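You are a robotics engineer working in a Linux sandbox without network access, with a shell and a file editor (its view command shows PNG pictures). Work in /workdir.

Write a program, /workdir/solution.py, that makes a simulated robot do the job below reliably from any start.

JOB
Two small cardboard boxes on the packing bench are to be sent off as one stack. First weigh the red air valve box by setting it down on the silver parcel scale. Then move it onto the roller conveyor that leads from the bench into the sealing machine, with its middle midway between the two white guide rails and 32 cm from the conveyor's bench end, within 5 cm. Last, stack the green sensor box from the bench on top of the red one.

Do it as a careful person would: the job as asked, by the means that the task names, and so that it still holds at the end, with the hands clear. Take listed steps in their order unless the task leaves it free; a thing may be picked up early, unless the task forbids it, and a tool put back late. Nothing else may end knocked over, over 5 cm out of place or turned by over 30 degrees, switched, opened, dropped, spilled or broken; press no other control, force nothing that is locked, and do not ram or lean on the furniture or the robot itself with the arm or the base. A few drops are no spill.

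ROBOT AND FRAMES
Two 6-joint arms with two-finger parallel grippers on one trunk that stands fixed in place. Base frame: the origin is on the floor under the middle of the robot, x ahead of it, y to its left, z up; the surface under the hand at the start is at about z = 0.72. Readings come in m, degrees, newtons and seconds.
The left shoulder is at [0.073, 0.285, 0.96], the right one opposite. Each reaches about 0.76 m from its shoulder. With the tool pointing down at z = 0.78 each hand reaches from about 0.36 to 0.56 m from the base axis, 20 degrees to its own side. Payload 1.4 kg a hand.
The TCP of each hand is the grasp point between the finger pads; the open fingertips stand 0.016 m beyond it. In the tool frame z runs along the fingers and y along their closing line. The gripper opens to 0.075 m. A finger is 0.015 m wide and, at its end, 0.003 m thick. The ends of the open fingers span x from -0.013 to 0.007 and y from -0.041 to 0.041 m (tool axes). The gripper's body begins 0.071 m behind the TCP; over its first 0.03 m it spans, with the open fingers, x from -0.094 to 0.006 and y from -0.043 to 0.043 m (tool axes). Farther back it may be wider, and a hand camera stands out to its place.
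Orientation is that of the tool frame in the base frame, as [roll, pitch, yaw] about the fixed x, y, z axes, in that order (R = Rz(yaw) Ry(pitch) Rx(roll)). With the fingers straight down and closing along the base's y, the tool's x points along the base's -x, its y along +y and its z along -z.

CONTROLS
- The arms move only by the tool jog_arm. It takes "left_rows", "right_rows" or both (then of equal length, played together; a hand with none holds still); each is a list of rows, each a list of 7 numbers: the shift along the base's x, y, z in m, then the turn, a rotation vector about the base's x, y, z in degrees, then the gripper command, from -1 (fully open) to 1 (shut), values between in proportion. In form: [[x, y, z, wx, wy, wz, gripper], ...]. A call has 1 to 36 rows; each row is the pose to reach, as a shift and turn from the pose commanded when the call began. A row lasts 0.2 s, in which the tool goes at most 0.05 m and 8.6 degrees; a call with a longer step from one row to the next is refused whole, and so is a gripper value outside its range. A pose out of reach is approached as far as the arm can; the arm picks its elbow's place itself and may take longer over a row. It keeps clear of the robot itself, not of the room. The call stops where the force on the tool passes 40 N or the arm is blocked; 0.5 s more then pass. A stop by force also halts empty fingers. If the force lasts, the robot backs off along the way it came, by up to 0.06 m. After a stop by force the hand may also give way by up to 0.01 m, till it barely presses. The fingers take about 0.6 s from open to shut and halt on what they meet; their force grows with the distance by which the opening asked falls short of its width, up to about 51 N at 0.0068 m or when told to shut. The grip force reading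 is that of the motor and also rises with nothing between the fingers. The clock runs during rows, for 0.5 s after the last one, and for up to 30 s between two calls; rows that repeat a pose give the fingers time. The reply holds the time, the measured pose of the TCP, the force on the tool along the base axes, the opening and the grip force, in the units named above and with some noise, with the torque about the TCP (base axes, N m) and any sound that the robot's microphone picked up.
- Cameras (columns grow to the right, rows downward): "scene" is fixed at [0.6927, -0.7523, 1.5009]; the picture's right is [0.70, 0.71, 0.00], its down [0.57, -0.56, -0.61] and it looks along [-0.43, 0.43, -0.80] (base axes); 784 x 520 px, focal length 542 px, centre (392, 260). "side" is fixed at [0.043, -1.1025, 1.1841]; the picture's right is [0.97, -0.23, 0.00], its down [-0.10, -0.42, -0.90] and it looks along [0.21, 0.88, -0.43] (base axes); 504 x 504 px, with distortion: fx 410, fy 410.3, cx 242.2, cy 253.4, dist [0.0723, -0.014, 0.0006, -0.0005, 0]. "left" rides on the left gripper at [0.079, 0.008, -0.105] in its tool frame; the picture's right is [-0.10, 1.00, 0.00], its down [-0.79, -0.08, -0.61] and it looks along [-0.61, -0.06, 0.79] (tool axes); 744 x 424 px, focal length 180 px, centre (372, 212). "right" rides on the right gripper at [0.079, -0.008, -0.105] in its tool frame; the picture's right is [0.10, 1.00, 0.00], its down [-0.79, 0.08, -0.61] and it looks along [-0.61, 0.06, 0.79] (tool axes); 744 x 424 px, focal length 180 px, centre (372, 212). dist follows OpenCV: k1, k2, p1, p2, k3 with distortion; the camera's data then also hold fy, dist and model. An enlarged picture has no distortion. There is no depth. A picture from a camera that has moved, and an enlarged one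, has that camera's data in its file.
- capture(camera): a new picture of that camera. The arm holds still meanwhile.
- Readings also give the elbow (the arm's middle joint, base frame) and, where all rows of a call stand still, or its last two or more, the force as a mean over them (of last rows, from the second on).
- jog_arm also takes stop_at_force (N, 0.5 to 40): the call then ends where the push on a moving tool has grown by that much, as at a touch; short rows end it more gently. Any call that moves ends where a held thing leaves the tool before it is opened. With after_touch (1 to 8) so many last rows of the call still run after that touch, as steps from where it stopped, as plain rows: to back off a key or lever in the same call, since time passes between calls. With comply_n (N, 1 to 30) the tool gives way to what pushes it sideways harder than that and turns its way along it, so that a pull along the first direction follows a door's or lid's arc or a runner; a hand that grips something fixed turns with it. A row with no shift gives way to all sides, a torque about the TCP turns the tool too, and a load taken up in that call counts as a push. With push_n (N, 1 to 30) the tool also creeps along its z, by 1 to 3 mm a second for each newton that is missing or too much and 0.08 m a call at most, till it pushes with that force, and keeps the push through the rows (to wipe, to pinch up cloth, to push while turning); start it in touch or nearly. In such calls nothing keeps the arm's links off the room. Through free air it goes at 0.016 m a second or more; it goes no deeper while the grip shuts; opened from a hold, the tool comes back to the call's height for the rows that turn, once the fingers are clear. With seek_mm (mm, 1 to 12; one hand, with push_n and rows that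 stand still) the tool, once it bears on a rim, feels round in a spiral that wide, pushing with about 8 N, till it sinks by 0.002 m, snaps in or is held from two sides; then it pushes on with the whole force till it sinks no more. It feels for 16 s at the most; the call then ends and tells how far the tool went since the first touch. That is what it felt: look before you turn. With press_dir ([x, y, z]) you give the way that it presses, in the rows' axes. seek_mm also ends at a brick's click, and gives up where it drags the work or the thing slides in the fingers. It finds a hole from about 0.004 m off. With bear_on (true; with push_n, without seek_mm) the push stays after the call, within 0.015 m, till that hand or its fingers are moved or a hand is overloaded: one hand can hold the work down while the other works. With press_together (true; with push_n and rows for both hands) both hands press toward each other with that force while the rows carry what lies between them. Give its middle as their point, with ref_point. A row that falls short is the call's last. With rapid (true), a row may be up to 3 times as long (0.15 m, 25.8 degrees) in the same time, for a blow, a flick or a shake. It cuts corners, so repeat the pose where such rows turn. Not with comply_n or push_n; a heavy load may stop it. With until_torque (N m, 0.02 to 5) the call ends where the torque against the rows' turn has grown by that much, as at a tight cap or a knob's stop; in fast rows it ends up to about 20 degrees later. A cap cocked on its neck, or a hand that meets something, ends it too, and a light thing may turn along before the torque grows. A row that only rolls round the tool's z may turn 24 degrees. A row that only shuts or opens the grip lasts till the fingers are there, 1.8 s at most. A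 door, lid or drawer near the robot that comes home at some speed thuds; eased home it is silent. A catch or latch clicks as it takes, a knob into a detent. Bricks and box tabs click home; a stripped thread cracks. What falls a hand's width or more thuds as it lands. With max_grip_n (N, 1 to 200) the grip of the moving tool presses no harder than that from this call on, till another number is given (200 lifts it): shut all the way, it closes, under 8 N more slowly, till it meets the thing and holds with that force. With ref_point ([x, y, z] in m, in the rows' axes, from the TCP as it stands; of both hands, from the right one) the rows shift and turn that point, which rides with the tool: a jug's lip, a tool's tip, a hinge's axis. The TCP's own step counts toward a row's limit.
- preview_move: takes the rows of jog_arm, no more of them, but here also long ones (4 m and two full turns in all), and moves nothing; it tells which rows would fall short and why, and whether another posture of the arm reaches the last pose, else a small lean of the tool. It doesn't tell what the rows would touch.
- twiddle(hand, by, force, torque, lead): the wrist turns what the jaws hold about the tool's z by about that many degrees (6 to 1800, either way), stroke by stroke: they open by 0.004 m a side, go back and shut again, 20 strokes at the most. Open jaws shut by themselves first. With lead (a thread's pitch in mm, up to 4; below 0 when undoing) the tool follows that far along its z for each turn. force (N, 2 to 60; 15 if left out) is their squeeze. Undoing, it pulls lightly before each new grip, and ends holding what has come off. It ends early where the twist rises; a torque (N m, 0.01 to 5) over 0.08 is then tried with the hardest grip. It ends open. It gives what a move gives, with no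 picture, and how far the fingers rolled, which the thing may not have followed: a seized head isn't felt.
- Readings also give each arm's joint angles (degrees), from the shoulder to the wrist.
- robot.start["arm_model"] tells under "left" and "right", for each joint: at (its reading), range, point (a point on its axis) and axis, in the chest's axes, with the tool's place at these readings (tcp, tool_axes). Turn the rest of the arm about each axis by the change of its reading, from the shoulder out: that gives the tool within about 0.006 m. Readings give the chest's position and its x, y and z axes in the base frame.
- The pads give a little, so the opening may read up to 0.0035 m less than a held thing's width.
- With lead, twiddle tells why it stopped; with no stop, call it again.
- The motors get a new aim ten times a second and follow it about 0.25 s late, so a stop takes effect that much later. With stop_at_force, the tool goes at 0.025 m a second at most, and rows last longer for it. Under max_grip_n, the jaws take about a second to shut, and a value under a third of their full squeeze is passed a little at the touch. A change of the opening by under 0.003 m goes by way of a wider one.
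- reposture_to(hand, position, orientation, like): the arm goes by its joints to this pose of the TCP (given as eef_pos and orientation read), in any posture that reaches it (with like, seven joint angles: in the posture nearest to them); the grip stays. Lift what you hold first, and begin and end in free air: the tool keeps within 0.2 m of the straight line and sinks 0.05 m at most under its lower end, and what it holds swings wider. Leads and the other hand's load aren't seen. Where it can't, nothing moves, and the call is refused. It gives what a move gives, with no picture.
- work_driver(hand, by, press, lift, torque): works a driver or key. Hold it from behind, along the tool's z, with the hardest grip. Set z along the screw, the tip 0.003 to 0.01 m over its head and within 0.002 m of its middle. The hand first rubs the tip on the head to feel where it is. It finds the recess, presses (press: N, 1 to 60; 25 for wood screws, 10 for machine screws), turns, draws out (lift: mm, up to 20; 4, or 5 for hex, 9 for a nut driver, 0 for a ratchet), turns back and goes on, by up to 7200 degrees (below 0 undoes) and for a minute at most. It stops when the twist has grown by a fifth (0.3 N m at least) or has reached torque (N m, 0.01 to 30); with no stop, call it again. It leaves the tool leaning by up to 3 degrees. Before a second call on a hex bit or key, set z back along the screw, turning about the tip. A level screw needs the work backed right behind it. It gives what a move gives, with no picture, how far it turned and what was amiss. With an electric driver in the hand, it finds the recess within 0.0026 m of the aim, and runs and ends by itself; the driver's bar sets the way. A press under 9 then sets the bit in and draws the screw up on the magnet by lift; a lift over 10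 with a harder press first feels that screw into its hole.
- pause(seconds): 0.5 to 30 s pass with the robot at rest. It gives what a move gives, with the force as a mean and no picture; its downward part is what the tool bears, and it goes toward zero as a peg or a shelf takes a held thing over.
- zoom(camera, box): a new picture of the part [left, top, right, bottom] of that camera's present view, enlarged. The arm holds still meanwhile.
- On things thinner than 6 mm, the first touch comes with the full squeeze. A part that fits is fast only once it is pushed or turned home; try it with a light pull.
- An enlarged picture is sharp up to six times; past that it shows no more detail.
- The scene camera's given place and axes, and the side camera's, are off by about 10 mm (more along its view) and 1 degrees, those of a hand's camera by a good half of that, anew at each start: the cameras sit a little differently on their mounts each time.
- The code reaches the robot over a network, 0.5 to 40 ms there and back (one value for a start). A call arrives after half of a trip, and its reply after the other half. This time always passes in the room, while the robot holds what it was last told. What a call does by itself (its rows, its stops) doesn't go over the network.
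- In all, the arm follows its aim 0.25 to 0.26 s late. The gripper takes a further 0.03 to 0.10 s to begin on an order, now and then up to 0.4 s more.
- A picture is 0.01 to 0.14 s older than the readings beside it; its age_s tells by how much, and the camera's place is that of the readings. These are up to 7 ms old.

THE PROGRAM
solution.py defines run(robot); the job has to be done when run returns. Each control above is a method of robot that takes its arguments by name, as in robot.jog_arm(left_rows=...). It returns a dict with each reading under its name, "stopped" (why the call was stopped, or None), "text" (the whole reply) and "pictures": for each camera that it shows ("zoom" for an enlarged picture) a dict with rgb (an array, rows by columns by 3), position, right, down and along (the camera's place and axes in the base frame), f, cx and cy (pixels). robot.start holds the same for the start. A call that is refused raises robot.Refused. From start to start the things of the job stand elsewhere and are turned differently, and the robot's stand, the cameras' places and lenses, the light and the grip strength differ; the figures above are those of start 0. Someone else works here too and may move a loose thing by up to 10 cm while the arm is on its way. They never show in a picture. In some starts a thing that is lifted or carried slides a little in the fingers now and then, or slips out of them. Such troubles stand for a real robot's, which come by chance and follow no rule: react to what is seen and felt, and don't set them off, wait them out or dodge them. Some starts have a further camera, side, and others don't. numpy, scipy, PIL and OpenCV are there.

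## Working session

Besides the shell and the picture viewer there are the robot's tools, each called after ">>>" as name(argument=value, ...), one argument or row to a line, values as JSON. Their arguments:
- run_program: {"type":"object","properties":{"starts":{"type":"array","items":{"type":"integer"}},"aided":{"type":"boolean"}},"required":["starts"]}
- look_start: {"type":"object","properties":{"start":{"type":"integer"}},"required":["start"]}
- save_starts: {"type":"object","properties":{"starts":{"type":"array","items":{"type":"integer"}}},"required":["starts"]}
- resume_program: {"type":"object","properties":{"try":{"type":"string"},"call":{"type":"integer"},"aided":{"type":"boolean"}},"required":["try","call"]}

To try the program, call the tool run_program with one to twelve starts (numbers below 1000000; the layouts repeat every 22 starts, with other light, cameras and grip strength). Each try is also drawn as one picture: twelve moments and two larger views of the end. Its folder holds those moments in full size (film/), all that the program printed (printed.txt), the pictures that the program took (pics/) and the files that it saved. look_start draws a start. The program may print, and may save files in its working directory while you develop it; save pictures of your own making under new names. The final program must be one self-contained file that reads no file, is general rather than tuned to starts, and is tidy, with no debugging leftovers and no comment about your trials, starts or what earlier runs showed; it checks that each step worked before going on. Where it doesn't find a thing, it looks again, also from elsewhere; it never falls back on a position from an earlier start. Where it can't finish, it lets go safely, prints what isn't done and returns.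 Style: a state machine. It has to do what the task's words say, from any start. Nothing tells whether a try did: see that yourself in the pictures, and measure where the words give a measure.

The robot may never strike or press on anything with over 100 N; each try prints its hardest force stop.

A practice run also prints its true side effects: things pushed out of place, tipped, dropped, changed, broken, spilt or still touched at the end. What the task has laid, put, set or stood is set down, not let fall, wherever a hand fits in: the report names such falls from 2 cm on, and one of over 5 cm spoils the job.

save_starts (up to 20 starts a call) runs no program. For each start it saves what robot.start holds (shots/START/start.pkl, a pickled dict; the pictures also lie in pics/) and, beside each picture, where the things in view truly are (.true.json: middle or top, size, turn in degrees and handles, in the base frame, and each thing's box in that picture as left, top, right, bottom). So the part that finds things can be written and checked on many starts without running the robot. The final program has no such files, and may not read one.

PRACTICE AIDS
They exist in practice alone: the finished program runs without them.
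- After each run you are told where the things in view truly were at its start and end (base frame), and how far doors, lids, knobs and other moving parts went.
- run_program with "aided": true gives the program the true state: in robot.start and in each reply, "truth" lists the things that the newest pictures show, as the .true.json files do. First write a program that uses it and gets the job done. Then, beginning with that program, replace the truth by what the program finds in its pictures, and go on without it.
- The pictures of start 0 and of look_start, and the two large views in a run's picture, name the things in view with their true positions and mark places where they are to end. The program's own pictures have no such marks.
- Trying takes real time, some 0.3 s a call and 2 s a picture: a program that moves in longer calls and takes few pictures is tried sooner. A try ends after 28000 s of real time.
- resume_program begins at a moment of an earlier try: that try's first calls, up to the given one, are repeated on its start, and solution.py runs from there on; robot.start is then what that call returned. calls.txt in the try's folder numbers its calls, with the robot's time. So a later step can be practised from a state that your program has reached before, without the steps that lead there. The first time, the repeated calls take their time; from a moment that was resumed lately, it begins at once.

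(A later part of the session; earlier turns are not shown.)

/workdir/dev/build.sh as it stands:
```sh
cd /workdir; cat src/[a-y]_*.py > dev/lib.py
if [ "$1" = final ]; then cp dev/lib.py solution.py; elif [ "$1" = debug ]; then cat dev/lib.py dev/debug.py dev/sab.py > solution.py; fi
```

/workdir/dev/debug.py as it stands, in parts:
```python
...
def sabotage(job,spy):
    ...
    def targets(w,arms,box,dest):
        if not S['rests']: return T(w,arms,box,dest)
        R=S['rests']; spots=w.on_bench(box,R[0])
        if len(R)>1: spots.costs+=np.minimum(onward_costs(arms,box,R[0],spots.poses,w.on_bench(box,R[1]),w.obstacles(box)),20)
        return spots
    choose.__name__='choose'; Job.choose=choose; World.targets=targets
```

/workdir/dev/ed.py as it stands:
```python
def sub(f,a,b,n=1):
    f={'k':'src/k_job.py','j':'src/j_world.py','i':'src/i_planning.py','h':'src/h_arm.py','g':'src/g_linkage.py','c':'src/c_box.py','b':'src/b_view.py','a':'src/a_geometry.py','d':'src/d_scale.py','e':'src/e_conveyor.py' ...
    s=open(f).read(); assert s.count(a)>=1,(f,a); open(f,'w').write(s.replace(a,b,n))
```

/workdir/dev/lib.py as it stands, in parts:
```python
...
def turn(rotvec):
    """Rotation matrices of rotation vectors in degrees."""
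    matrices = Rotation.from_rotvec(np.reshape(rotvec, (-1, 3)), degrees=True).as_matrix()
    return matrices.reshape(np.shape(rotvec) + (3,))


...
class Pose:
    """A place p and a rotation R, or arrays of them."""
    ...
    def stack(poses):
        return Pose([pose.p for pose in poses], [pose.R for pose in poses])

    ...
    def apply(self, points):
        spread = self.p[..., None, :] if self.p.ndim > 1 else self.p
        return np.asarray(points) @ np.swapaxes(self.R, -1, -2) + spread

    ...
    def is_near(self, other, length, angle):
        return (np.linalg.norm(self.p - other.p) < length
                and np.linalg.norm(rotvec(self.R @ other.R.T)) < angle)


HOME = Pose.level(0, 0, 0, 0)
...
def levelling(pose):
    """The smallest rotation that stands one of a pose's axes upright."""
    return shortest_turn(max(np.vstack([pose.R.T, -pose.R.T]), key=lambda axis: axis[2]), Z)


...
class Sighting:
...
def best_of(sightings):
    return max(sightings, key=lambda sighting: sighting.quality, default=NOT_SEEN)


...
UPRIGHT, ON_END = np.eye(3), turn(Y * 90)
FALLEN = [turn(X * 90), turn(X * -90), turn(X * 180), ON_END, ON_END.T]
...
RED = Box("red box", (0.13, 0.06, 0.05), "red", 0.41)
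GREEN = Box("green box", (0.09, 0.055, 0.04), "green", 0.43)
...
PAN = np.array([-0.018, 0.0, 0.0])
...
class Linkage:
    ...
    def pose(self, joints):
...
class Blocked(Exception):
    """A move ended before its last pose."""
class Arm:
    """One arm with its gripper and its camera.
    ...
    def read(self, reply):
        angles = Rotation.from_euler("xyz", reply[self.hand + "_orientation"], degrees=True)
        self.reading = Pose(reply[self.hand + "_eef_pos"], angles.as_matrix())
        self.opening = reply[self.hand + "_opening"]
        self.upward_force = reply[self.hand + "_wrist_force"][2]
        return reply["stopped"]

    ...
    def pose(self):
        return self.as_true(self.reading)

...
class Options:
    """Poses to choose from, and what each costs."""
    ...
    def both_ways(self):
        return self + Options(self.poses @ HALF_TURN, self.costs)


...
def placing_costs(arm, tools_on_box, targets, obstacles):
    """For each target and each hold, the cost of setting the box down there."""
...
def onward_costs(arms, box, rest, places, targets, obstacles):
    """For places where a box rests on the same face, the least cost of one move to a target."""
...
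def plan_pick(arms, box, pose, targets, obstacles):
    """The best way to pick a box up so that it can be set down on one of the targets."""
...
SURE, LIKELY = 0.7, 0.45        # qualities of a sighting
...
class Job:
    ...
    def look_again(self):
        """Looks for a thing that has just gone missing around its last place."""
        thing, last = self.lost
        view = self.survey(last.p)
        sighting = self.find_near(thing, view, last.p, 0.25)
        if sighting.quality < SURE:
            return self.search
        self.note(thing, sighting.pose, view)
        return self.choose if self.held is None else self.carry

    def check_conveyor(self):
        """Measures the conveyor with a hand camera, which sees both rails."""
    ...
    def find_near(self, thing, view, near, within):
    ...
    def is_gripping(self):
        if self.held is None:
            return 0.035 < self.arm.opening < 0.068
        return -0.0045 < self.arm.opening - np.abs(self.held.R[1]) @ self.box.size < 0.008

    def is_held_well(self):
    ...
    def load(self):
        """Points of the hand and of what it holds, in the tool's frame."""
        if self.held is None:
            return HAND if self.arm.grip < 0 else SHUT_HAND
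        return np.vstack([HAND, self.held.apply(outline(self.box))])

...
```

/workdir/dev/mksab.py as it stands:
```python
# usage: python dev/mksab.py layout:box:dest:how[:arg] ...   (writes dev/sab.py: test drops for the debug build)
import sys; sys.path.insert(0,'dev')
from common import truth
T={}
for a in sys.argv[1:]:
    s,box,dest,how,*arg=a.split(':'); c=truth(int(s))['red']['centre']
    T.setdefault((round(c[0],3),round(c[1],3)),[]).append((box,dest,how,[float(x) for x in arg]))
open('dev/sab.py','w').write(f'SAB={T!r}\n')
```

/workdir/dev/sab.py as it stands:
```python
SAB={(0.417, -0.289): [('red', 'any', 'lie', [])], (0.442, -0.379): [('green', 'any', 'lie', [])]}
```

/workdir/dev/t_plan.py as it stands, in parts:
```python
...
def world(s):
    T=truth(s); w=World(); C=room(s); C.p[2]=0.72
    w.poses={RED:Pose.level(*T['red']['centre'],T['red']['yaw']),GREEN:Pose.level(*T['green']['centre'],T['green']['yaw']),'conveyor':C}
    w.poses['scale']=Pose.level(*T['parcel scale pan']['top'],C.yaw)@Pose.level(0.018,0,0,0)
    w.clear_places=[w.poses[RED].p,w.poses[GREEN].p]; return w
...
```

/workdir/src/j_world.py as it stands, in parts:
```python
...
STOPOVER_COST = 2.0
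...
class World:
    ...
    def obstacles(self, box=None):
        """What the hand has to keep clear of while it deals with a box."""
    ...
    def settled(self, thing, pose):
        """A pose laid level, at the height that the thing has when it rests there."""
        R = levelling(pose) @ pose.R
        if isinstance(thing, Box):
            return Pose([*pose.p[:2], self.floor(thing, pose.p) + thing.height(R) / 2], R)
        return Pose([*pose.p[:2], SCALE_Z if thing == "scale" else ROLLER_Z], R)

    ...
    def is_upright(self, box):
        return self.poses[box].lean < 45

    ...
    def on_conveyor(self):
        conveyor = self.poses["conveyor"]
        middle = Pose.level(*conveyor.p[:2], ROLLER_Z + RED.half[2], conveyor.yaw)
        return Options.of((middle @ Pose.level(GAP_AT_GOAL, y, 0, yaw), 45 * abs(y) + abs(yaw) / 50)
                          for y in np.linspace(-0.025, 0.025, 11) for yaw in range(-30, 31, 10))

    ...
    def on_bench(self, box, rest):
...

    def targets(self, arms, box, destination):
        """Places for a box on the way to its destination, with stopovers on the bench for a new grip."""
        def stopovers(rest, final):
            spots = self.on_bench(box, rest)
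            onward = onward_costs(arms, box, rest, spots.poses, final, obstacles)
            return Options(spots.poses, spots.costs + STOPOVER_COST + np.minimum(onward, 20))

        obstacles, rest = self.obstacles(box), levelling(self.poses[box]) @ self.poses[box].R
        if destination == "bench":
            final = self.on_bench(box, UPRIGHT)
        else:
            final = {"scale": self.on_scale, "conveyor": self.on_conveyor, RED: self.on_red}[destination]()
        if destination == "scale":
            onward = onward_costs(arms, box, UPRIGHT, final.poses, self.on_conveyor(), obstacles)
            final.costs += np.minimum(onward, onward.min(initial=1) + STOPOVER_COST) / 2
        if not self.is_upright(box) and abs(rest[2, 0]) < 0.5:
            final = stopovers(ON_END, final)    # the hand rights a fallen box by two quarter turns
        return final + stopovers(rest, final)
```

```bash
cd /workdir; sed 's/  */ /g; s/tilt.*//' runs/018_start26/debug.txt | grep -v "look [0-9]\|^choose" | cut -c1-170 | awk '/held \[/{n++} n>=2' | head -42
```

```text
 held [ 8.6 0.2 10. ] [-0.1 39.9 -0.2] q [90.8 90.8]
 target [ 399.5 -176.9 787. ] 150 bench
 #99 jog r 3 p [ 385.6 -171.5 798.7] F [-0.7 -2.8 1. ] o 59.8 27.3 
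 #100 jog r 1 p [ 387.3 -171.3 799.6] F [-1.2 -2.4 -0.8] o 59.8 27.4 
 #101 jog r 5 p [ 392.6 -169.4 796. ] F [-0.4 -0.5 1.8] o 59.8 27.6 
 #102 jog r 4 p [ 393.2 -168.7 795.1] F [-2. -1. 7.6] o 59.8 26.7 
 #103 jog r 3 p [ 391.6 -167.4 788.2] F [ 0.1 -1.2 3.3] o 74.8 0.2 
 #104 jog r 7 p [ 350. -150. 871.3] F [ 1.3 -3.8 -1.4] o 74.8 0.1 
set_down -> check_placing 
 sight True red b [ 411.7 -174.5 787. ] y135 l90 err[-7.3 14.5 0. ] -13.8 tl90 q [96.4 96.4] 
check_placing -> choose 
 #107 jog r 23 p [ 281.2 -298.5 1000.5] F [ 0.1 0.3 -0.8] o 74.8 0.0 
 #108 jog l 18 p [ 414.4 -138.5 917.4] F [0.2 0.8 2.3] o 75.0 0.1 
 sight True red b [ 417.9 -191.3 787. ] y-78 l90 err[-1.1 -2.3 0. ] -46.7 tl90 q [ 5.9 91.4] 
approach -> choose 
 #110 jog l 1 p [ 422. -147.5 896.3] F [-11.9 7.2 -1. ] o 75.0 0.0 
 sight True red b [ 420.4 -190.5 787. ] y-158 l90 err[ 1.4 -1.5 0. ] 52.7 tl90 q [92.6 92.6] 
approach -> grasp hold [-25. 9. -0.] [ -90. -80. -145.]
 #112 jog l 4 p [ 430.5 -160.1 856. ] F [-3.2 3.6 0.7] o 75.0 0.1 
 #113 jog l 1 p [ 427.5 -167.4 853.1] F [ 4.6 -3.1 0.8] o 75.0 0.1 
 #114 jog l 1 p [ 425.9 -165.5 851.1] F [-1.6 0.3 -0.1] o 75.0 0.1 
 #115 jog l 1 p [ 425.9 -164.9 851.4] F [ 1.3 -1.5 -0.7] o 75.0 0.0 
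 sight True red b [ 417.4 -193.9 787. ] y62 l90 err[-1.6 -4.9 0. ] -86.7 tl90 q [91.3 91.4] 
 #117 jog l 8 p [ 424. -186.4 819.6] F [ 7. -4.7 -0.8] o 75.0 0.1 
 #118 jog l 1 p [ 422.3 -186.2 816.3] F [ 4.7 -3.8 0. ] o 75.0 0.0 
 #119 jog l 1 p [ 422.7 -187.2 814.2] F [ 5.5 -5.3 -0.3] o 75.0 0.1 
 sight True red b [ 417.3 -195.7 787. ] y-12 l90 err[-1.7 -6.7 -0. ] 18.9 tl90 q [92.1 92.1] 
 #121 jog l 3 p [ 420.9 -185.5 811.6] F [-4.7 3.9 0.9] o 51.7 27.1 
 #122 jog l 3 p [ 413.6 -174.4 817.5] F [ 0.2 0.2 -3.7] o 50.2 25.3 
 #123 jog l 1 p [ 421. -181.6 858.9] F [-4.7 3.6 -2.4] o 50.2 26.1 
 #126 jog l 3 p [ 421. -185.7 871.8] F [ 1.2 -1.3 -0.7] o 75.0 0.0 
recover -> look_again 
 #127 jog l 20 p [ 255.2 405.2 1003.4] F [5.8 1.5 3.2] o 75.0 0.0 
 #128 jog r 6 p [ 363.3 -211.1 902.8] F [-0.1 -0.2 2.8] o 74.8 0.0 
look_again -> choose red b [ 434.6 -179.6 787. ] y-82 l90 err[ 3.6 6.4 -0. ] -53.6 tl90 green [ 546.5 -284.6 742. ] y167 l0 err[-1.5 -6.6 0. ] -0.2 tl0 scale [ 420.5 -510
 #130 jog r 6 p [ 280.3 -296.2 986. ] F [4.4 0.7 1.1] o 74.8 0.0 
 #131 jog l 19 p [ 434. -140.6 919.6] F [-1.2 1.1 2.2] o 75.0 0.1 
 sight True red b [ 431.1 -189.2 787. ] y-174 l90 err[ 0.1 -3.2 0. ] 33.9 tl90 q [ 9.3 92.5] 
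approach -> grasp hold [-25. -0. 0.] [-90. 80. 35.]
 #133 jog l 5 p [ 430.2 -170.4 849.9] F [-10.2 8.1 1.5] o 75.0 0.0 
 #134 jog l 1 p [ 432.5 -171.8 853.4] F [-11.8 9. 0.9] o 75.0 0.0 
 sight True red b [ 430. -190.9 787. ] y-111 l90 err[-1. -4.9 0. ] -83.4 tl90 q [92.3 96.2] 
```

```bash
cd /workdir; python - <<'E'
import sys; sys.path.insert(0,'dev')
from ed import sub
s=open('src/j_world.py').read()
a=s.index('    def targets(self')
s=s[:a]+'''    def with_stopovers(self, arms, box, rest, targets):
        """The targets, and places on the bench from which a new grip leads on to them."""
        spots = self.on_bench(box, rest)
        onward = onward_costs(arms, box, rest, spots.poses, targets, self.obstacles(box))
        return targets + Options(spots.poses, spots.costs + STOPOVER_COST + np.minimum(onward, 20))

    def targets(self, arms, box, destination):
        """Places for a box at its destination or on the way there."""
        if destination == "bench":
            targets = self.on_bench(box, UPRIGHT)
        else:
            targets = {"scale": self.on_scale, "conveyor": self.on_conveyor, RED: self.on_red}[destination]()
        if destination == "scale":
            onward = onward_costs(arms, box, UPRIGHT, targets.poses, self.on_conveyor(), self.obstacles(box))
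            targets.costs += np.minimum(onward, onward.min(initial=1) + STOPOVER_COST) / 2
        rests = [levelling(self.poses[box]) @ self.poses[box].R]
        if not self.is_upright(box) and abs(rests[0][2, 0]) < 0.5:
            rests = [ON_END, ON_END] + rests    # a box that lies wrong is righted by way of its end
        for rest in rests:
            targets = self.with_stopovers(arms, box, rest, targets)
        return targets


'''
open('src/j_world.py','w').write(s)
sub('k','''        return -0.0045 < self.arm.opening - np.abs(self.held.R[1]) @ self.box.size < 0.008
''','''        return abs(self.arm.opening - self.box.size[np.abs(self.held.R[1]).argmax()]) < 0.007
''')
sub('k','''        if sighting.quality < SURE:
            sighting = best_of([sighting, self.find_near(thing, view, last.p, 0.16)])
''','''        if sighting.quality < SURE:
            other = self.find_near(thing, view, last.p, 0.16)
            if other.quality > max(sighting.quality, LIKELY) and (
                    other.quality > 0.6 or other.pose.is_near(last, 0.04, 30)):
                sighting = other
''')
sub('dbg','''        R=S['rests']; spots=w.on_bench(box,R[0])
        if len(R)>1: spots.costs+=np.minimum(onward_costs(arms,box,R[0],spots.poses,w.on_bench(box,R[1]),w.obstacles(box)),20)
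        return spots
''','''        R=S['rests']; spots=w.on_bench(box,R[-1])
        if R[-1] is not ON_END: spots=w.with_stopovers(arms,box,ON_END,spots)
        return spots
''')
E
sh dev/build.sh debug; cat > dev/t_right.py <<'E'
import sys; sys.argv=['x']; from t_plan import *
np.set_printoptions(precision=2,suppress=True,linewidth=200)
rng=np.random.default_rng(0)
for s in (4,12,3,5,17,19):
  r=Rb(); r.start=load(s); arms=[Arm(r,'right',0),Arm(r,'left',30)]
  for box in (RED,GREEN):
    w=world(s); rest=FALLEN[rng.integers(3)]; where=rng.integers(3)
    if box is GREEN: w.poses[RED]=w.on_conveyor().poses[38]
    p=[w.poses[box].p,w.poses['scale'].apply(PAN),w.poses['conveyor'].apply([-0.15,0.03,0])][where]
    w.poses[box]=w.settled(box,Pose(p,turn(Z*rng.uniform(0,360))@rest)); out=[]; t=time.time()
    for k in range(6):
        T=w.targets(arms,box,'bench'); ob=w.obstacles(box); p=plan_pick(arms,box,w.poses[box],T,ob)
        if p.cost>15: out.append('NONE'); break
        TT=T.both_ways(); c=placing_costs(p.arm,Pose.stack([p.hold]),TT,ob)[:,0]; P=TT.poses[c.argmin()]; w.poses[box]=P
        out.append(f"{p.arm.hand[0]} {p.cost:.1f} {np.rint(P.R[2])} {P.p[:2]}")
        if w.is_upright(box): break
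    print(s,box.name,where,np.rint(rest[2]),' | '.join(out),round(time.time()-t))
E
cd dev; OMP_NUM_THREADS=1 python t_right.py
```

```text
4 red box 1 [ 0.  0. -1.] r 3.2 [1. 0. 0.] [ 0.42 -0.29] | r 0.7 [0. 0. 1.] [ 0.42 -0.29] 1
4 green box 0 [0. 1. 0.] r 5.6 [-1.  0.  0.] [ 0.42 -0.29] | r 3.0 [-1.  0.  0.] [ 0.42 -0.29] | r 1.0 [0. 0. 1.] [ 0.55 -0.28] 4
12 red box 2 [0. 1. 0.] r 5.7 [-1.  0.  0.] [ 0.48 -0.22] | r 2.9 [-1.  0.  0.] [ 0.51 -0.24] | r 1.0 [0. 0. 1.] [ 0.51 -0.24] 1
12 green box 1 [ 0. -1.  0.] r 6.0 [-1.  0.  0.] [ 0.48 -0.24] | r 3.0 [-1.  0.  0.] [ 0.48 -0.24] | r 1.0 [0. 0. 1.] [ 0.68 -0.16] 2
3 red box 1 [ 0. -1.  0.] l 3.5 [-1.  0.  0.] [0.44 0.12] | r 1.0 [0. 0. 1.] [0.44 0.17] 1
3 green box 2 [0. 1. 0.] r 3.7 [-1.  0.  0.] [0.44 0.12] | l 1.0 [0. 0. 1.] [0.44 0.15] 3
5 red box 2 [ 0. -1.  0.] l 5.6 [-1.  0.  0.] [0.38 0.25] | l 2.9 [-1.  0.  0.] [0.38 0.25] | l 1.0 [0. 0. 1.] [0.38 0.27] 1
5 green box 2 [ 0.  0. -1.] l 4.0 [1. 0. 0.] [0.31 0.39] | l 1.0 [0. 0. 1.] [0.31 0.39] 3
17 red box 2 [0. 1. 0.] r 5.3 [1. 0. 0.] [ 0.5  -0.18] | r 2.9 [1. 0. 0.] [ 0.5  -0.21] | r 0.9 [0. 0. 1.] [ 0.5  -0.18] 1
17 green box 0 [0. 1. 0.] r 5.5 [1. 0. 0.] [ 0.5  -0.18] | r 3.0 [1. 0. 0.] [ 0.5  -0.18] | r 1.0 [0. 0. 1.] [ 0.61 -0.21] 2
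19 red box 0 [ 0. -1.  0.] r 5.2 [-1.  0.  0.] [ 0.43 -0.42] | r 2.6 [-1.  0.  0.] [ 0.43 -0.42] | r 0.8 [0. 0. 1.] [ 0.43 -0.42] 2
19 green box 2 [0. 1. 0.] r 5.6 [-1.  0.  0.] [ 0.43 -0.42] | r 3.0 [-1.  0.  0.] [ 0.43 -0.42] | r 1.0 [0. 0. 1.] [ 0.57 -0.31] 4
```

```bash
cd /workdir; python - <<'E'
import sys; sys.path.insert(0,'dev')
from ed import sub
sub('j','''        rests = [levelling(self.poses[box]) @ self.poses[box].R]
        if not self.is_upright(box) and abs(rests[0][2, 0]) < 0.5:
            rests = [ON_END, ON_END] + rests    # a box that lies wrong is righted by way of its end
        for rest in rests:
''','''        rests, present = [UPRIGHT], levelling(self.poses[box]) @ self.poses[box].R
        if present[2, 2] < 0.5:     # a fallen box is righted by way of standing it on end
            rests += [ON_END] if abs(present[2, 0]) > 0.5 else [ON_END, ON_END, present]
        for rest in rests:
''')
sub('j','''    def is_upright(self, box):
        return self.poses[box].lean < 45

''','')
sub('k','''        if not world.is_upright(self.box):
            self.destination = "bench"
''','')
sub('k','''        if self.destination == "scale" else 0.11''' if False else '''aside = 0.15 if self.destination == "scale" else 0.11''','''aside = 0.15 if self.destination == "scale" else 0.11''')
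E
sh dev/build.sh debug; python -c "import solution"
```

```text
(no output)
```

>>> run_program(
  starts=[26,30],
  aided=true,
)

```text
start 26: the program ran to its end; ended at 200 s after 148 calls; force stops 0; side effects: pack tipped; pack on the floor; picture: runs/019_start26/film.png
truly, at the start (base frame, m): parts pack middle [0.417, -0.289, 0.747], turned 93.0 degrees; parcel scale pan top [0.423, -0.5, 0.74], turned 90.0 degrees; infeed conveyor top [0.025, -0.537, 0.72], turned 90.0 degrees; parts pack middle [0.548, -0.278, 0.742], turned 167.0 degrees; parcel scale middle [0.441, -0.5, 0.731], turned 90.0 degrees; parcel scale tare button middle [0.527, -0.445, 0.741], slid to -0.0 (shut 0.0, open 0.002); measuring jug middle [0.45, 0.18, 0.794], turned 70.0 degrees; first infeed roller middle [0.308, -0.568, 0.698], turned to 0.0 degrees (shut 0.0, open 360.0); second infeed roller middle [0.247, -0.568, 0.698], turned to 0.0 degrees (shut 0.0, open 360.0); third infeed roller middle [0.185, -0.568, 0.698], turned to 0.0 degrees (shut 0.0, open 360.0); fourth infeed roller middle [0.124, -0.568, 0.698], turned to 0.0 degrees (shut 0.0, open 360.0); sealed parcel middle [0.75, -0.53, 0.772], turned 93.0 degrees; fifth infeed roller middle [0.062, -0.568, 0.698], turned to 0.0 degrees (shut 0.0, open 360.0)
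truly, at the end (base frame, m): 
truly, parts that move: parcel scale tare button slides from 0 (shut) to 2 (open) mm: -0 at the start, -0 to -0 on the way, -0 at the end; first infeed roller turns from 0 (shut) to 360 (open) degrees: 0 at the start, 0 to 0 on the way, 0 at the end; second infeed roller turns from 0 (shut) to 360 (open) degrees: 0 at the start, 0 to 0 on the way, 0 at the end; third infeed roller turns from 0 (shut) to 360 (open) degrees: 0 at the start, 0 to 0 on the way, 0 at the end; fourth infeed roller turns from 0 (shut) to 360 (open) degrees: 0 at the start, 0 to 0 on the way, 0 at the end; fifth infeed roller turns from 0 (shut) to 360 (open) degrees: 0 at the start, 0 to 0 on the way, 0 at the end; spray bottle trigger turns from 0 (shut) to 20 (open) degrees: -0 at the start, -0 to -0 on the way, -0 at the end; sixth infeed roller turns from 0 (shut) to 360 (open) degrees: 0 at the start, 0 to 0 on the way, 0 at the end
The red box is nowhere to be seen.
Not done: weighing the red box; setting it on the conveyor; stacking the green box on it

start 30: the program ran to its end; ended at 370 s after 227 calls; force stops 0; side effects: pack tipped; picture: runs/019_start30/film.png
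truly, at the start (base frame, m): parts pack middle [0.442, -0.379, 0.747], turned 24.0 degrees; parcel scale pan top [0.512, -0.538, 0.74], turned 90.0 degrees; infeed conveyor top [0.075, -0.537, 0.72], turned 90.0 degrees; parts pack middle [0.597, -0.248, 0.742], turned 16.0 degrees; second infeed roller middle [0.297, -0.568, 0.698], turned to 0.0 degrees (shut 0.0, open 360.0); third infeed roller middle [0.235, -0.568, 0.698], turned to 0.0 degrees (shut 0.0, open 360.0); first infeed roller middle [0.358, -0.568, 0.698], turned to 0.0 degrees (shut 0.0, open 360.0); measuring jug middle [0.5, 0.18, 0.794], turned 70.0 degrees; fourth infeed roller middle [0.174, -0.568, 0.698], turned to 0.0 degrees (shut 0.0, open 360.0); parcel scale middle [0.53, -0.538, 0.731], turned 90.0 degrees; fifth infeed roller middle [0.112, -0.568, 0.698], turned to 0.0 degrees (shut 0.0, open 360.0); parcel scale tare button middle [0.616, -0.483, 0.741], slid to -0.0 (shut 0.0, open 0.002); sixth infeed roller middle [0.051, -0.568, 0.698], turned to 0.0 degrees (shut 0.0, open 360.0); seventh infeed roller middle [-0.011, -0.568, 0.698], turned to 0.0 degrees (shut 0.0, open 360.0)
truly, at the end (base frame, m): parts pack middle [0.082, -0.537, 0.745], turned 0.0 degrees; parcel scale pan top [0.512, -0.538, 0.74], turned 90.0 degrees; infeed conveyor top [0.075, -0.537, 0.72], turned 90.0 degrees; parts pack middle [0.443, -0.109, 0.767], turned 105.0 degrees; pen pot middle [0.48, 0.59, 0.771], turned 90.0 degrees; second infeed roller middle [0.297, -0.568, 0.698], turned to 0.0 degrees (shut 0.0, open 360.0); third infeed roller middle [0.235, -0.568, 0.698], turned to 0.0 degrees (shut 0.0, open 360.0); measuring jug middle [0.5, 0.18, 0.794], turned 70.0 degrees; first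 infeed roller middle [0.358, -0.568, 0.698], turned to 0.0 degrees (shut 0.0, open 360.0); fourth infeed roller middle [0.174, -0.568, 0.698], turned to 0.0 degrees (shut 0.0, open 360.0); spray bottle trigger middle [0.646, 0.557, 0.947], turned to -0.0 degrees (shut 0.0, open 20.0); fifth infeed roller middle [0.112, -0.568, 0.698], turned to -0.0 degrees (shut 0.0, open 360.0); parcel scale middle [0.53, -0.538, 0.731], turned 90.0 degrees
truly, parts that move: second infeed roller turns from 0 (shut) to 360 (open) degrees: 0 at the start, 0 to 0 on the way, 0 at the end; third infeed roller turns from 0 (shut) to 360 (open) degrees: 0 at the start, 0 to 0 on the way, 0 at the end; first infeed roller turns from 0 (shut) to 360 (open) degrees: 0 at the start, 0 to 0 on the way, 0 at the end; fourth infeed roller turns from 0 (shut) to 360 (open) degrees: 0 at the start, 0 to 0 on the way, 0 at the end; fifth infeed roller turns from 0 (shut) to 360 (open) degrees: 0 at the start, 0 to 0 on the way, -0 at the end; parcel scale tare button slides from 0 (shut) to 2 (open) mm: -0 at the start, -0 to -0 on the way, -0 at the end; sixth infeed roller turns from 0 (shut) to 360 (open) degrees: 0 at the start, 0 to 0 on the way, 0 at the end; seventh infeed roller turns from 0 (shut) to 360 (open) degrees: 0 at the start, 0 to 0 on the way, 0 at the end
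The red box is weighed.
set_down: stopped in row 9 (right hand): the held thing left the tool; the commanded pose is now the measured one
The red box has left the hand.
approach: the arm fell short
approach: the arm fell short
approach: the arm fell short
approach: the arm fell short
approach: the arm fell short
approach: the arm fell short
approach: the arm fell short
approach: the arm fell short
approach: the arm fell short
approach: the arm fell short
approach: the arm fell short
approach: the arm fell short
Not done: stacking the green box on it
```

```bash
cd /workdir; sed 's/  */ /g; s/tilt.*//' runs/019_start26/debug.txt | grep -v "look [0-9]\|^choose\|^carry\|^grasp\|^set_down\|^check_p" | cut -c1-130 | awk '/grasp hold/{n++} n>=1' | grep -v "jog" | head -50; echo; sed 's/  */ /g; s/tilt.*//' runs/019_start30/debug.txt | grep -v "look [0-9]\|^choose" | cut -c1-200 | grep -B4 -A1 "^recover" | sed -n 8,20p
```

```text
approach -> grasp hold [-0. -0. 0.9] [ -0. 0. -30.]
 sight True red b [ 399.5 -237.9 747. ] y98 l0 err[1.5 4.1 0. ] 1.5 tl0 q [95.7 95.7] 
 sight True red b [ 399.9 -237. 747. ] y97 l0 err[1.9 5. 0. ] 1.4 tl0 q [90.5 90.5] 
 held [14. -0.7 26.2] [ 2.1 30.1 0.6] q [14.1 95.6]
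 sight True red b [ 389.2 -241.4 747. ] y96 l0 err[1.2 0.6 0. ] 1.9 tl0 q [99.9 99.9] 
regrip -> choose 
 sight True red b [ 387.3 -242.2 747. ] y96 l0 err[-0.7 -0.2 0. ] 1.9 tl0 q [100. 100.] 
approach -> grasp hold [ 0. -0. 0.1] [ -0. 0. -40.]
 sight True red b [ 387.3 -239. 747. ] y96 l0 err[-0.7 3. 0. ] 2.0 tl0 q [98.1 98.1] 
 sight True red b [ 387.9 -238. 747. ] y96 l0 err[-0.1 4. 0. ] 2.4 tl0 q [92.7 92.7] 
 held [-0.9 0.2 -1.9] [ 0.2 40.2 -0.5] q [95.4 95.4]
 target [ 402.4 -238.4 787. ] 90 bench
 target [ 402.4 -238.4 787. ] 90 bench
 held [2.7 0.2 2.6] [-0.4 36.8 -0. ] q [92.6 92.6]
 target [ 402.4 -238.4 787. ] 90 bench
 sight True red b [ 378.9 -240.9 785.6] y12 l88u[-1. -0.2 0. ] err[-6.1 12.1 -7.4] 9.4 tl90 q [ 7.4 91.4] 
 sight False red b [ 378.9 -240.9 785.6] y12 l88u[-1. -0.2 0. ] err[-6.1 12.1 -7.4] 9.4 tl90 q [0. 0.] 
approach -> look_again 
look_again -> search none green [ 546.3 -285. 742. ] y167 l0 err[-1.7 -7. 0. ] -0.2 tl0 scale [ 420.3 -510.8 740. ] y-0 l0 err[ -2
 find red box scene 0.0
 find red box side 0.0
 find red box right 0.0
 find red box scene 0.0
 find red box side 0.0
 find red box right 0.0
 find red box right 0.0
 find red box right 0.0
 find red box right 0.0
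 find red box right 0.1
 find red box left 0.12
 find red box left 0.0
 find red box left 0.0
search -> give_up none green [ 546.3 -285. 742. ] y167 l0 err[-1.7 -7. 0. ] -0.2 tl0 scale [ 420.3 -510.8 740. ] y-0 l0 err[ -2.7 
give_up -> None 

 #172 jog r 15 p [ 280.9 -303. 988.6] F [ 4.2 -0.5 2.4] o 74.6 0.1 
 #173 jog l 26 p [ 396.2 -115.6 966.5] F [ 0.5 -2.8 2. ] o 74.9 0.1 ['left hand out of reach, approa:row 26 (row 26: the arm would meet the other arm; short by 0.019 m and 0.0 degre']
 #174 jog l 3 p [ 396.2 -115.6 966.5] F [ 0.3 -2.1 0.4] o 74.9 0.2 ['left hand out of reach, approa:row 1 (row 1: the arm would meet the other arm; short by 0.032 m and 0.0 degrees']
 #176 jog l 3 p [ 396.2 -115.6 966.4] F [ 0.5 -1.7 0.8] o 74.9 0.2 
recover -> choose 
 #177 jog l 3 p [ 396.2 -115.6 966.4] F [ 1.4 -1.4 0. ] o 74.9 0.1 ['left hand out of reach, approa:row 1 (row 1: the arm would meet the other arm; short by 0.031 m and 1.0 degrees']
 #179 jog l 3 p [ 396.2 -115.5 966.3] F [ 0.6 -1.8 0.7] o 74.9 0.0 
recover -> choose 
 #181 jog l 26 p [ 394.3 -113.9 970.9] F [ 1.2 -3. 2.3] o 74.9 0.0 ['left hand out of reach, approa:row 26 (row 26: the arm would meet the other arm; short by 0.022 m and 0.0 degre']
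 #182 jog l 3 p [ 394.2 -114. 970.7] F [-0.1 -0.2 1.1] o 74.9 0.1 ['left hand out of reach, approa:row 1 (row 1: the arm would meet the other arm; short by 0.032 m and 1.0 degrees']
 #184 jog l 3 p [ 394.2 -113.9 970.5] F [ 0.3 -1.3 2.2] o 74.9 0.1 
recover -> choose 
 #186 jog l 26 p [ 396. -111.7 965.4] F [ 3.7 -10.7 1.8] o 74.9 0.0 ['left hand out of reach, approa:row 26 (row 26: the arm would meet the other arm; short by 0.019 m and 0.0 degre']
```

```bash
cd /workdir; python - <<'E'
import sys; sys.path.insert(0,'dev')
from ed import sub
sub('h','''            if stopped or not self.reading.is_near(batch[-1], 0.07, 15):
                raise Blocked(stopped or "the arm fell short")
        if not self.reading.is_near(poses[-1], within + 0.012, 8):
            raise Blocked("the arm fell short")
''','''            if stopped:
                raise Blocked(stopped)
            if not self.reading.is_near(batch[-1], 0.07, 15):
                break
        if not self.reading.is_near(poses[-1], within + 0.012, 8):
            self.missed.append(path[-1])
            raise Blocked("the arm fell short")
''')
sub('h','''        self.fingers = Sighting(HOME, 0.0)
''','''        self.fingers = Sighting(HOME, 0.0)
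        self.missed = []        # poses that the hand has failed to get to
''')
sub('i','''    costs[free] += np.where(room > -0.002, 150 * np.maximum(0.016 - room, 0), np.inf)
''','''    costs[free] += np.where(room > -0.002, 150 * np.maximum(0.016 - room, 0), np.inf)
    for pose in arm.missed:
        is_alike = np.sum(tools.R * pose.R, axis=(-2, -1)) > 1 + 2 * np.cos(np.radians(15))
        costs += is_alike & (np.linalg.norm(tools.p - pose.p, axis=-1) < 0.12)
''')
E
python dev/mksab.py; sh dev/build.sh debug; python -c "import solution"; cat > dev/sum.sh <<'E'
# one line for each of the given runs: states other than the usual ones, worst sighting
for r in "$@"; do echo "$r: $(grep -o '^[a-z_]* -> [a-zA-Z_]*' $r/debug.txt | awk '{print $3}' | grep -v 'check_conveyor\|choose\|approach\|carry\|set_down\|check_placing\|None' | tr '\n' ' ' | sed 's/grasp/g/g') | reach: $(grep -c 'out of reach' $r/debug.txt) | confirm: $(grep confirm $r/debug.txt | awk '{printf "%s ", $3}')"; done
E
```

```text
(no output)
```

>>> run_program(
  starts=[24,31,37,39,41],
  aided=true,
)

```text
start 24: the program ran to its end; ended at 188 s after 137 calls; force stops 0; side effects: none; picture: runs/020_start24/film.png
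truly, at the start (base frame, m): parts pack middle [0.564, -0.245, 0.747], turned 109.0 degrees; parcel scale pan top [0.549, -0.5, 0.74], turned 90.0 degrees; infeed conveyor top [0.075, -0.536, 0.72], turned 90.0 degrees; parts pack middle [0.726, -0.233, 0.742], turned 56.0 degrees; second infeed roller middle [0.297, -0.568, 0.698], turned to 0.0 degrees (shut 0.0, open 360.0); first infeed roller middle [0.358, -0.568, 0.698], turned to 0.0 degrees (shut 0.0, open 360.0); third infeed roller middle [0.235, -0.568, 0.698], turned to 0.0 degrees (shut 0.0, open 360.0); measuring jug middle [0.5, 0.18, 0.794], turned 70.0 degrees; fourth infeed roller middle [0.174, -0.568, 0.698], turned to 0.0 degrees (shut 0.0, open 360.0); fifth infeed roller middle [0.112, -0.568, 0.698], turned to 0.0 degrees (shut 0.0, open 360.0); parcel scale middle [0.567, -0.5, 0.731], turned 90.0 degrees; sixth infeed roller middle [0.051, -0.568, 0.698], turned to 0.0 degrees (shut 0.0, open 360.0); parcel scale tare button middle [0.653, -0.445, 0.741], slid to -0.0 (shut 0.0, open 0.002); seventh infeed roller middle [-0.011, -0.568, 0.698], turned to 0.0 degrees (shut 0.0, open 360.0)
truly, at the end (base frame, m): parts pack middle [0.076, -0.551, 0.745], turned 1.0 degrees; parcel scale pan top [0.549, -0.5, 0.74], turned 90.0 degrees; infeed conveyor top [0.075, -0.536, 0.72], turned 90.0 degrees; parts pack middle [0.086, -0.554, 0.79], turned 0.0 degrees; pen pot middle [0.48, 0.59, 0.771], turned 90.0 degrees; measuring jug middle [0.5, 0.18, 0.794], turned 70.0 degrees; second infeed roller middle [0.297, -0.568, 0.698], turned to 0.0 degrees (shut 0.0, open 360.0); third infeed roller middle [0.235, -0.568, 0.698], turned to 0.0 degrees (shut 0.0, open 360.0); first infeed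 roller middle [0.358, -0.568, 0.698], turned to 0.0 degrees (shut 0.0, open 360.0); fourth infeed roller middle [0.174, -0.568, 0.698], turned to 0.0 degrees (shut 0.0, open 360.0); spray bottle trigger middle [0.645, 0.558, 0.947], turned to -0.0 degrees (shut 0.0, open 20.0); fifth infeed roller middle [0.112, -0.568, 0.698], turned to -0.0 degrees (shut 0.0, open 360.0); parcel scale middle [0.567, -0.5, 0.731], turned 90.0 degrees
truly, parts that move: second infeed roller turns from 0 (shut) to 360 (open) degrees: 0 at the start, 0 to 0 on the way, 0 at the end; first infeed roller turns from 0 (shut) to 360 (open) degrees: 0 at the start, 0 to 0 on the way, 0 at the end; third infeed roller turns from 0 (shut) to 360 (open) degrees: 0 at the start, 0 to 0 on the way, 0 at the end; fourth infeed roller turns from 0 (shut) to 360 (open) degrees: 0 at the start, 0 to 0 on the way, 0 at the end; fifth infeed roller turns from 0 (shut) to 360 (open) degrees: 0 at the start, 0 to 0 on the way, -0 at the end; sixth infeed roller turns from 0 (shut) to 360 (open) degrees: 0 at the start, 0 to 0.1 on the way, 0.1 at the end; parcel scale tare button slides from 0 (shut) to 2 (open) mm: -0 at the start, -0 to -0 on the way, -0 at the end; seventh infeed roller turns from 0 (shut) to 360 (open) degrees: 0 at the start, 0 to 0 on the way, 0 at the end
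The red box is weighed.
Done: the red box is weighed and lies on the conveyor, with the green box on top.

start 31: the program ran to its end; ended at 179 s after 139 calls; force stops 0; side effects: none; picture: runs/020_start31/film.png
truly, at the start (base frame, m): parts pack middle [0.517, -0.263, 0.747], turned 75.0 degrees; parcel scale pan top [0.562, -0.444, 0.74], turned 90.0 degrees; infeed conveyor top [0.125, -0.537, 0.72], turned 90.0 degrees; parts pack middle [0.683, -0.16, 0.742], turned -100.0 degrees; third infeed roller middle [0.285, -0.568, 0.698], turned to 0.0 degrees (shut 0.0, open 360.0); fourth infeed roller middle [0.224, -0.568, 0.698], turned to 0.0 degrees (shut 0.0, open 360.0); second infeed roller middle [0.347, -0.568, 0.698], turned to 0.0 degrees (shut 0.0, open 360.0); fifth infeed roller middle [0.162, -0.568, 0.698], turned to 0.0 degrees (shut 0.0, open 360.0); first infeed roller middle [0.408, -0.568, 0.698], turned to 0.0 degrees (shut 0.0, open 360.0); sixth infeed roller middle [0.101, -0.568, 0.698], turned to 0.0 degrees (shut 0.0, open 360.0); measuring jug middle [0.55, 0.18, 0.794], turned 70.0 degrees; seventh infeed roller middle [0.039, -0.568, 0.698], turned to 0.0 degrees (shut 0.0, open 360.0); parcel scale middle [0.58, -0.444, 0.731], turned 90.0 degrees; eighth infeed roller middle [-0.022, -0.568, 0.698], turned to 0.0 degrees (shut 0.0, open 360.0); parcel scale tare button middle [0.666, -0.389, 0.741], slid to -0.0 (shut 0.0, open 0.002); ninth infeed roller middle [-0.084, -0.568, 0.698], turned to 0.0 degrees (shut 0.0, open 360.0)
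truly, at the end (base frame, m): parts pack middle [0.133, -0.539, 0.745], turned 0.0 degrees; parcel scale pan top [0.562, -0.444, 0.74], turned 90.0 degrees; parts pack middle [0.135, -0.543, 0.79], turned 179.0 degrees; third infeed roller middle [0.285, -0.568, 0.698], turned to 0.0 degrees (shut 0.0, open 360.0); fourth infeed roller middle [0.224, -0.568, 0.698], turned to 0.0 degrees (shut 0.0, open 360.0); pen pot middle [0.53, 0.59, 0.771], turned 90.0 degrees; second infeed roller middle [0.347, -0.568, 0.698], turned to 0.0 degrees (shut 0.0, open 360.0); fifth infeed roller middle [0.162, -0.568, 0.698], turned to 0.0 degrees (shut 0.0, open 360.0); first infeed roller middle [0.408, -0.568, 0.698], turned to 0.0 degrees (shut 0.0, open 360.0); parcel scale middle [0.58, -0.444, 0.731], turned 90.0 degrees; measuring jug middle [0.55, 0.18, 0.794], turned 70.0 degrees; sixth infeed roller middle [0.101, -0.568, 0.698], turned to 0.0 degrees (shut 0.0, open 360.0)
truly, parts that move: third infeed roller turns from 0 (shut) to 360 (open) degrees: 0 at the start, 0 to 0 on the way, 0 at the end; fourth infeed roller turns from 0 (shut) to 360 (open) degrees: 0 at the start, 0 to 0 on the way, 0 at the end; second infeed roller turns from 0 (shut) to 360 (open) degrees: 0 at the start, 0 to 0 on the way, 0 at the end; fifth infeed roller turns from 0 (shut) to 360 (open) degrees: 0 at the start, 0 to 0 on the way, 0 at the end; first infeed roller turns from 0 (shut) to 360 (open) degrees: 0 at the start, 0 to 0 on the way, 0 at the end; sixth infeed roller turns from 0 (shut) to 360 (open) degrees: 0 at the start, 0 to 0 on the way, 0 at the end; seventh infeed roller turns from 0 (shut) to 360 (open) degrees: 0 at the start, 0 to 0 on the way, 0 at the end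; eighth infeed roller turns from 0 (shut) to 360 (open) degrees: 0 at the start, 0 to 0 on the way, 0 at the end
The red box is weighed.
Done: the red box is weighed and lies on the conveyor, with the green box on top.

start 37: the program ran to its end; ended at 139 s after 101 calls; force stops 0; side effects: none; picture: runs/020_start37/film.png
truly, at the start (base frame, m): parts pack middle [0.433, -0.248, 0.747], turned -50.0 degrees; parcel scale pan top [0.512, -0.559, 0.74], turned 90.0 degrees; infeed conveyor top [0.075, -0.537, 0.72], turned 90.0 degrees; parts pack middle [0.655, -0.315, 0.742], turned 79.0 degrees; second infeed roller middle [0.297, -0.568, 0.698], turned to 0.0 degrees (shut 0.0, open 360.0); first infeed roller middle [0.358, -0.568, 0.698], turned to 0.0 degrees (shut 0.0, open 360.0); third infeed roller middle [0.235, -0.568, 0.698], turned to 0.0 degrees (shut 0.0, open 360.0); measuring jug middle [0.5, 0.18, 0.794], turned 70.0 degrees; fourth infeed roller middle [0.174, -0.568, 0.698], turned to 0.0 degrees (shut 0.0, open 360.0); parcel scale middle [0.53, -0.559, 0.731], turned 90.0 degrees; fifth infeed roller middle [0.112, -0.568, 0.698], turned to 0.0 degrees (shut 0.0, open 360.0); parcel scale tare button middle [0.616, -0.504, 0.741], slid to -0.0 (shut 0.0, open 0.002); sixth infeed roller middle [0.051, -0.568, 0.698], turned to 0.0 degrees (shut 0.0, open 360.0)
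truly, at the end (base frame, m): parts pack middle [0.08, -0.54, 0.745], turned 1.0 degrees; parcel scale pan top [0.512, -0.559, 0.74], turned 90.0 degrees; infeed conveyor top [0.075, -0.537, 0.72], turned 90.0 degrees; parts pack middle [0.082, -0.544, 0.79], turned 1.0 degrees; pen pot middle [0.48, 0.59, 0.771], turned 90.0 degrees; measuring jug middle [0.5, 0.18, 0.794], turned 70.0 degrees; second infeed roller middle [0.297, -0.568, 0.698], turned to 0.0 degrees (shut 0.0, open 360.0); third infeed roller middle [0.235, -0.568, 0.698], turned to 0.0 degrees (shut 0.0, open 360.0); first infeed roller middle [0.358, -0.568, 0.698], turned to 0.0 degrees (shut 0.0, open 360.0); fourth infeed roller middle [0.174, -0.568, 0.698], turned to 0.0 degrees (shut 0.0, open 360.0); spray bottle trigger middle [0.646, 0.557, 0.947], turned to -0.0 degrees (shut 0.0, open 20.0); fifth infeed roller middle [0.112, -0.568, 0.698], turned to 0.0 degrees (shut 0.0, open 360.0); parcel scale middle [0.53, -0.559, 0.731], turned 90.0 degrees
truly, parts that move: second infeed roller turns from 0 (shut) to 360 (open) degrees: 0 at the start, 0 to 0 on the way, 0 at the end; first infeed roller turns from 0 (shut) to 360 (open) degrees: 0 at the start, 0 to 0 on the way, 0 at the end; third infeed roller turns from 0 (shut) to 360 (open) degrees: 0 at the start, 0 to 0 on the way, 0 at the end; fourth infeed roller turns from 0 (shut) to 360 (open) degrees: 0 at the start, 0 to 0 on the way, 0 at the end; fifth infeed roller turns from 0 (shut) to 360 (open) degrees: 0 at the start, 0 to 0 on the way, 0 at the end; parcel scale tare button slides from 0 (shut) to 2 (open) mm: -0 at the start, -0 to -0 on the way, -0 at the end; sixth infeed roller turns from 0 (shut) to 360 (open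) degrees: 0 at the start, 0 to 0 on the way, -0 at the end; spray bottle trigger turns from 0 (shut) to 20 (open) degrees: -0 at the start, -0 to -0 on the way, -0 at the end
The red box is weighed.
Done: the red box is weighed and lies on the conveyor, with the green box on top.

start 39: the program ran to its end; ended at 118 s after 93 calls; force stops 0; side effects: none; picture: runs/020_start39/film.png
truly, at the start (base frame, m): parts pack middle [0.498, -0.182, 0.747], turned -75.0 degrees; parcel scale pan top [0.529, -0.45, 0.74], turned 90.0 degrees; infeed conveyor top [0.125, -0.487, 0.72], turned 90.0 degrees; parts pack middle [0.612, -0.213, 0.742], turned 23.0 degrees; second infeed roller middle [0.347, -0.518, 0.698], turned to 0.0 degrees (shut 0.0, open 360.0); third infeed roller middle [0.285, -0.518, 0.698], turned to 0.0 degrees (shut 0.0, open 360.0); first infeed roller middle [0.408, -0.518, 0.698], turned to 0.0 degrees (shut 0.0, open 360.0); fourth infeed roller middle [0.224, -0.518, 0.698], turned to 0.0 degrees (shut 0.0, open 360.0); parcel scale middle [0.547, -0.45, 0.731], turned 90.0 degrees; fifth infeed roller middle [0.162, -0.518, 0.698], turned to 0.0 degrees (shut 0.0, open 360.0); parcel scale tare button middle [0.633, -0.395, 0.741], slid to -0.0 (shut 0.0, open 0.002); sixth infeed roller middle [0.101, -0.518, 0.698], turned to 0.0 degrees (shut 0.0, open 360.0); measuring jug middle [0.55, 0.23, 0.794], turned 70.0 degrees; seventh infeed roller middle [0.039, -0.518, 0.698], turned to 0.0 degrees (shut 0.0, open 360.0)
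truly, at the end (base frame, m): parts pack middle [0.139, -0.505, 0.745], turned 179.0 degrees; parcel scale pan top [0.529, -0.45, 0.74], turned 90.0 degrees; infeed conveyor top [0.125, -0.487, 0.72], turned 90.0 degrees; parts pack middle [0.138, -0.505, 0.79], turned -2.0 degrees; third infeed roller middle [0.285, -0.518, 0.698], turned to 0.0 degrees (shut 0.0, open 360.0); fourth infeed roller middle [0.224, -0.518, 0.698], turned to 0.0 degrees (shut 0.0, open 360.0); second infeed roller middle [0.347, -0.518, 0.698], turned to 0.0 degrees (shut 0.0, open 360.0); fifth infeed roller middle [0.162, -0.518, 0.698], turned to -0.0 degrees (shut 0.0, open 360.0); first infeed roller middle [0.408, -0.518, 0.698], turned to 0.0 degrees (shut 0.0, open 360.0); measuring jug middle [0.55, 0.23, 0.794], turned 70.0 degrees; parcel scale middle [0.547, -0.45, 0.731], turned 90.0 degrees; sixth infeed roller middle [0.101, -0.518, 0.698], turned to 0.0 degrees (shut 0.0, open 360.0); pen pot middle [0.53, 0.64, 0.771], turned 90.0 degrees; seventh infeed roller middle [0.039, -0.518, 0.698], turned to 0.0 degrees (shut 0.0, open 360.0)
truly, parts that move: second infeed roller turns from 0 (shut) to 360 (open) degrees: 0 at the start, 0 to 0 on the way, 0 at the end; third infeed roller turns from 0 (shut) to 360 (open) degrees: 0 at the start, 0 to 0 on the way, 0 at the end; first infeed roller turns from 0 (shut) to 360 (open) degrees: 0 at the start, 0 to 0 on the way, 0 at the end; fourth infeed roller turns from 0 (shut) to 360 (open) degrees: 0 at the start, 0 to 0 on the way, 0 at the end; fifth infeed roller turns from 0 (shut) to 360 (open) degrees: 0 at the start, 0 to 0 on the way, -0 at the end; parcel scale tare button slides from 0 (shut) to 2 (open)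 mm: -0 at the start, -0 to -0 on the way, -0 at the end; sixth infeed roller turns from 0 (shut) to 360 (open) degrees: 0 at the start, 0 to 0 on the way, 0 at the end; seventh infeed roller turns from 0 (shut) to 360 (open) degrees: 0 at the start, 0 to 0 on the way, 0 at the end
The red box is weighed.
carry: stopped in row 8 (right hand): the held thing left the tool; the commanded pose is now the measured one
The green box has left the hand.
Done: the red box is weighed and lies on the conveyor, with the green box on top.

start 41: the program ran to its end; ended at 110 s after 82 calls; force stops 0; side effects: none; picture: runs/020_start41/film.png
truly, at the start (base frame, m): parts pack middle [0.429, -0.418, 0.747], turned 27.0 degrees; parcel scale pan top [0.515, -0.65, 0.74], turned 90.0 degrees; infeed conveyor top [0.025, -0.686, 0.72], turned 90.0 degrees; parts pack middle [0.57, -0.306, 0.742], turned -54.0 degrees; measuring jug middle [0.45, 0.03, 0.794], turned 70.0 degrees; third infeed roller middle [0.185, -0.718, 0.698], turned to 0.0 degrees (shut 0.0, open 360.0); fourth infeed roller middle [0.124, -0.718, 0.698], turned to 0.0 degrees (shut 0.0, open 360.0); second infeed roller middle [0.247, -0.718, 0.698], turned to 0.0 degrees (shut 0.0, open 360.0); fifth infeed roller middle [0.062, -0.718, 0.698], turned to 0.0 degrees (shut 0.0, open 360.0); first infeed roller middle [0.308, -0.718, 0.698], turned to 0.0 degrees (shut 0.0, open 360.0); sixth infeed roller middle [0.001, -0.718, 0.698], turned to 0.0 degrees (shut 0.0, open 360.0); seventh infeed roller middle [-0.061, -0.718, 0.698], turned to 0.0 degrees (shut 0.0, open 360.0); eighth infeed roller middle [-0.122, -0.718, 0.698], turned to 0.0 degrees (shut 0.0, open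 360.0); parcel scale middle [0.533, -0.65, 0.731], turned 90.0 degrees
truly, at the end (base frame, m): parts pack middle [0.031, -0.682, 0.745], turned -1.0 degrees; parcel scale pan top [0.515, -0.65, 0.74], turned 90.0 degrees; infeed conveyor top [0.025, -0.686, 0.72], turned 90.0 degrees; parts pack middle [0.031, -0.68, 0.79], turned 179.0 degrees; pen pot middle [0.43, 0.44, 0.771], turned 90.0 degrees; spray bottle trigger middle [0.596, 0.407, 0.947], turned to -0.0 degrees (shut 0.0, open 20.0); spray bottle middle [0.63, 0.42, 0.857], turned 20.0 degrees; measuring jug middle [0.45, 0.03, 0.794], turned 70.0 degrees
truly, parts that move: third infeed roller turns from 0 (shut) to 360 (open) degrees: 0 at the start, 0 to 0 on the way, 0 at the end; fourth infeed roller turns from 0 (shut) to 360 (open) degrees: 0 at the start, 0 to 0 on the way, 0 at the end; second infeed roller turns from 0 (shut) to 360 (open) degrees: 0 at the start, 0 to 0 on the way, 0 at the end; fifth infeed roller turns from 0 (shut) to 360 (open) degrees: 0 at the start, 0 to 0 on the way, -0 at the end; first infeed roller turns from 0 (shut) to 360 (open) degrees: 0 at the start, 0 to 0 on the way, 0 at the end; sixth infeed roller turns from 0 (shut) to 360 (open) degrees: 0 at the start, 0 to 0 on the way, -0 at the end; seventh infeed roller turns from 0 (shut) to 360 (open) degrees: 0 at the start, 0 to 0 on the way, 0 at the end; eighth infeed roller turns from 0 (shut) to 360 (open) degrees: 0 at the start, 0 to 0 on the way, 0 at the end
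The red box is weighed.
Done: the red box is weighed and lies on the conveyor, with the green box on top.
```

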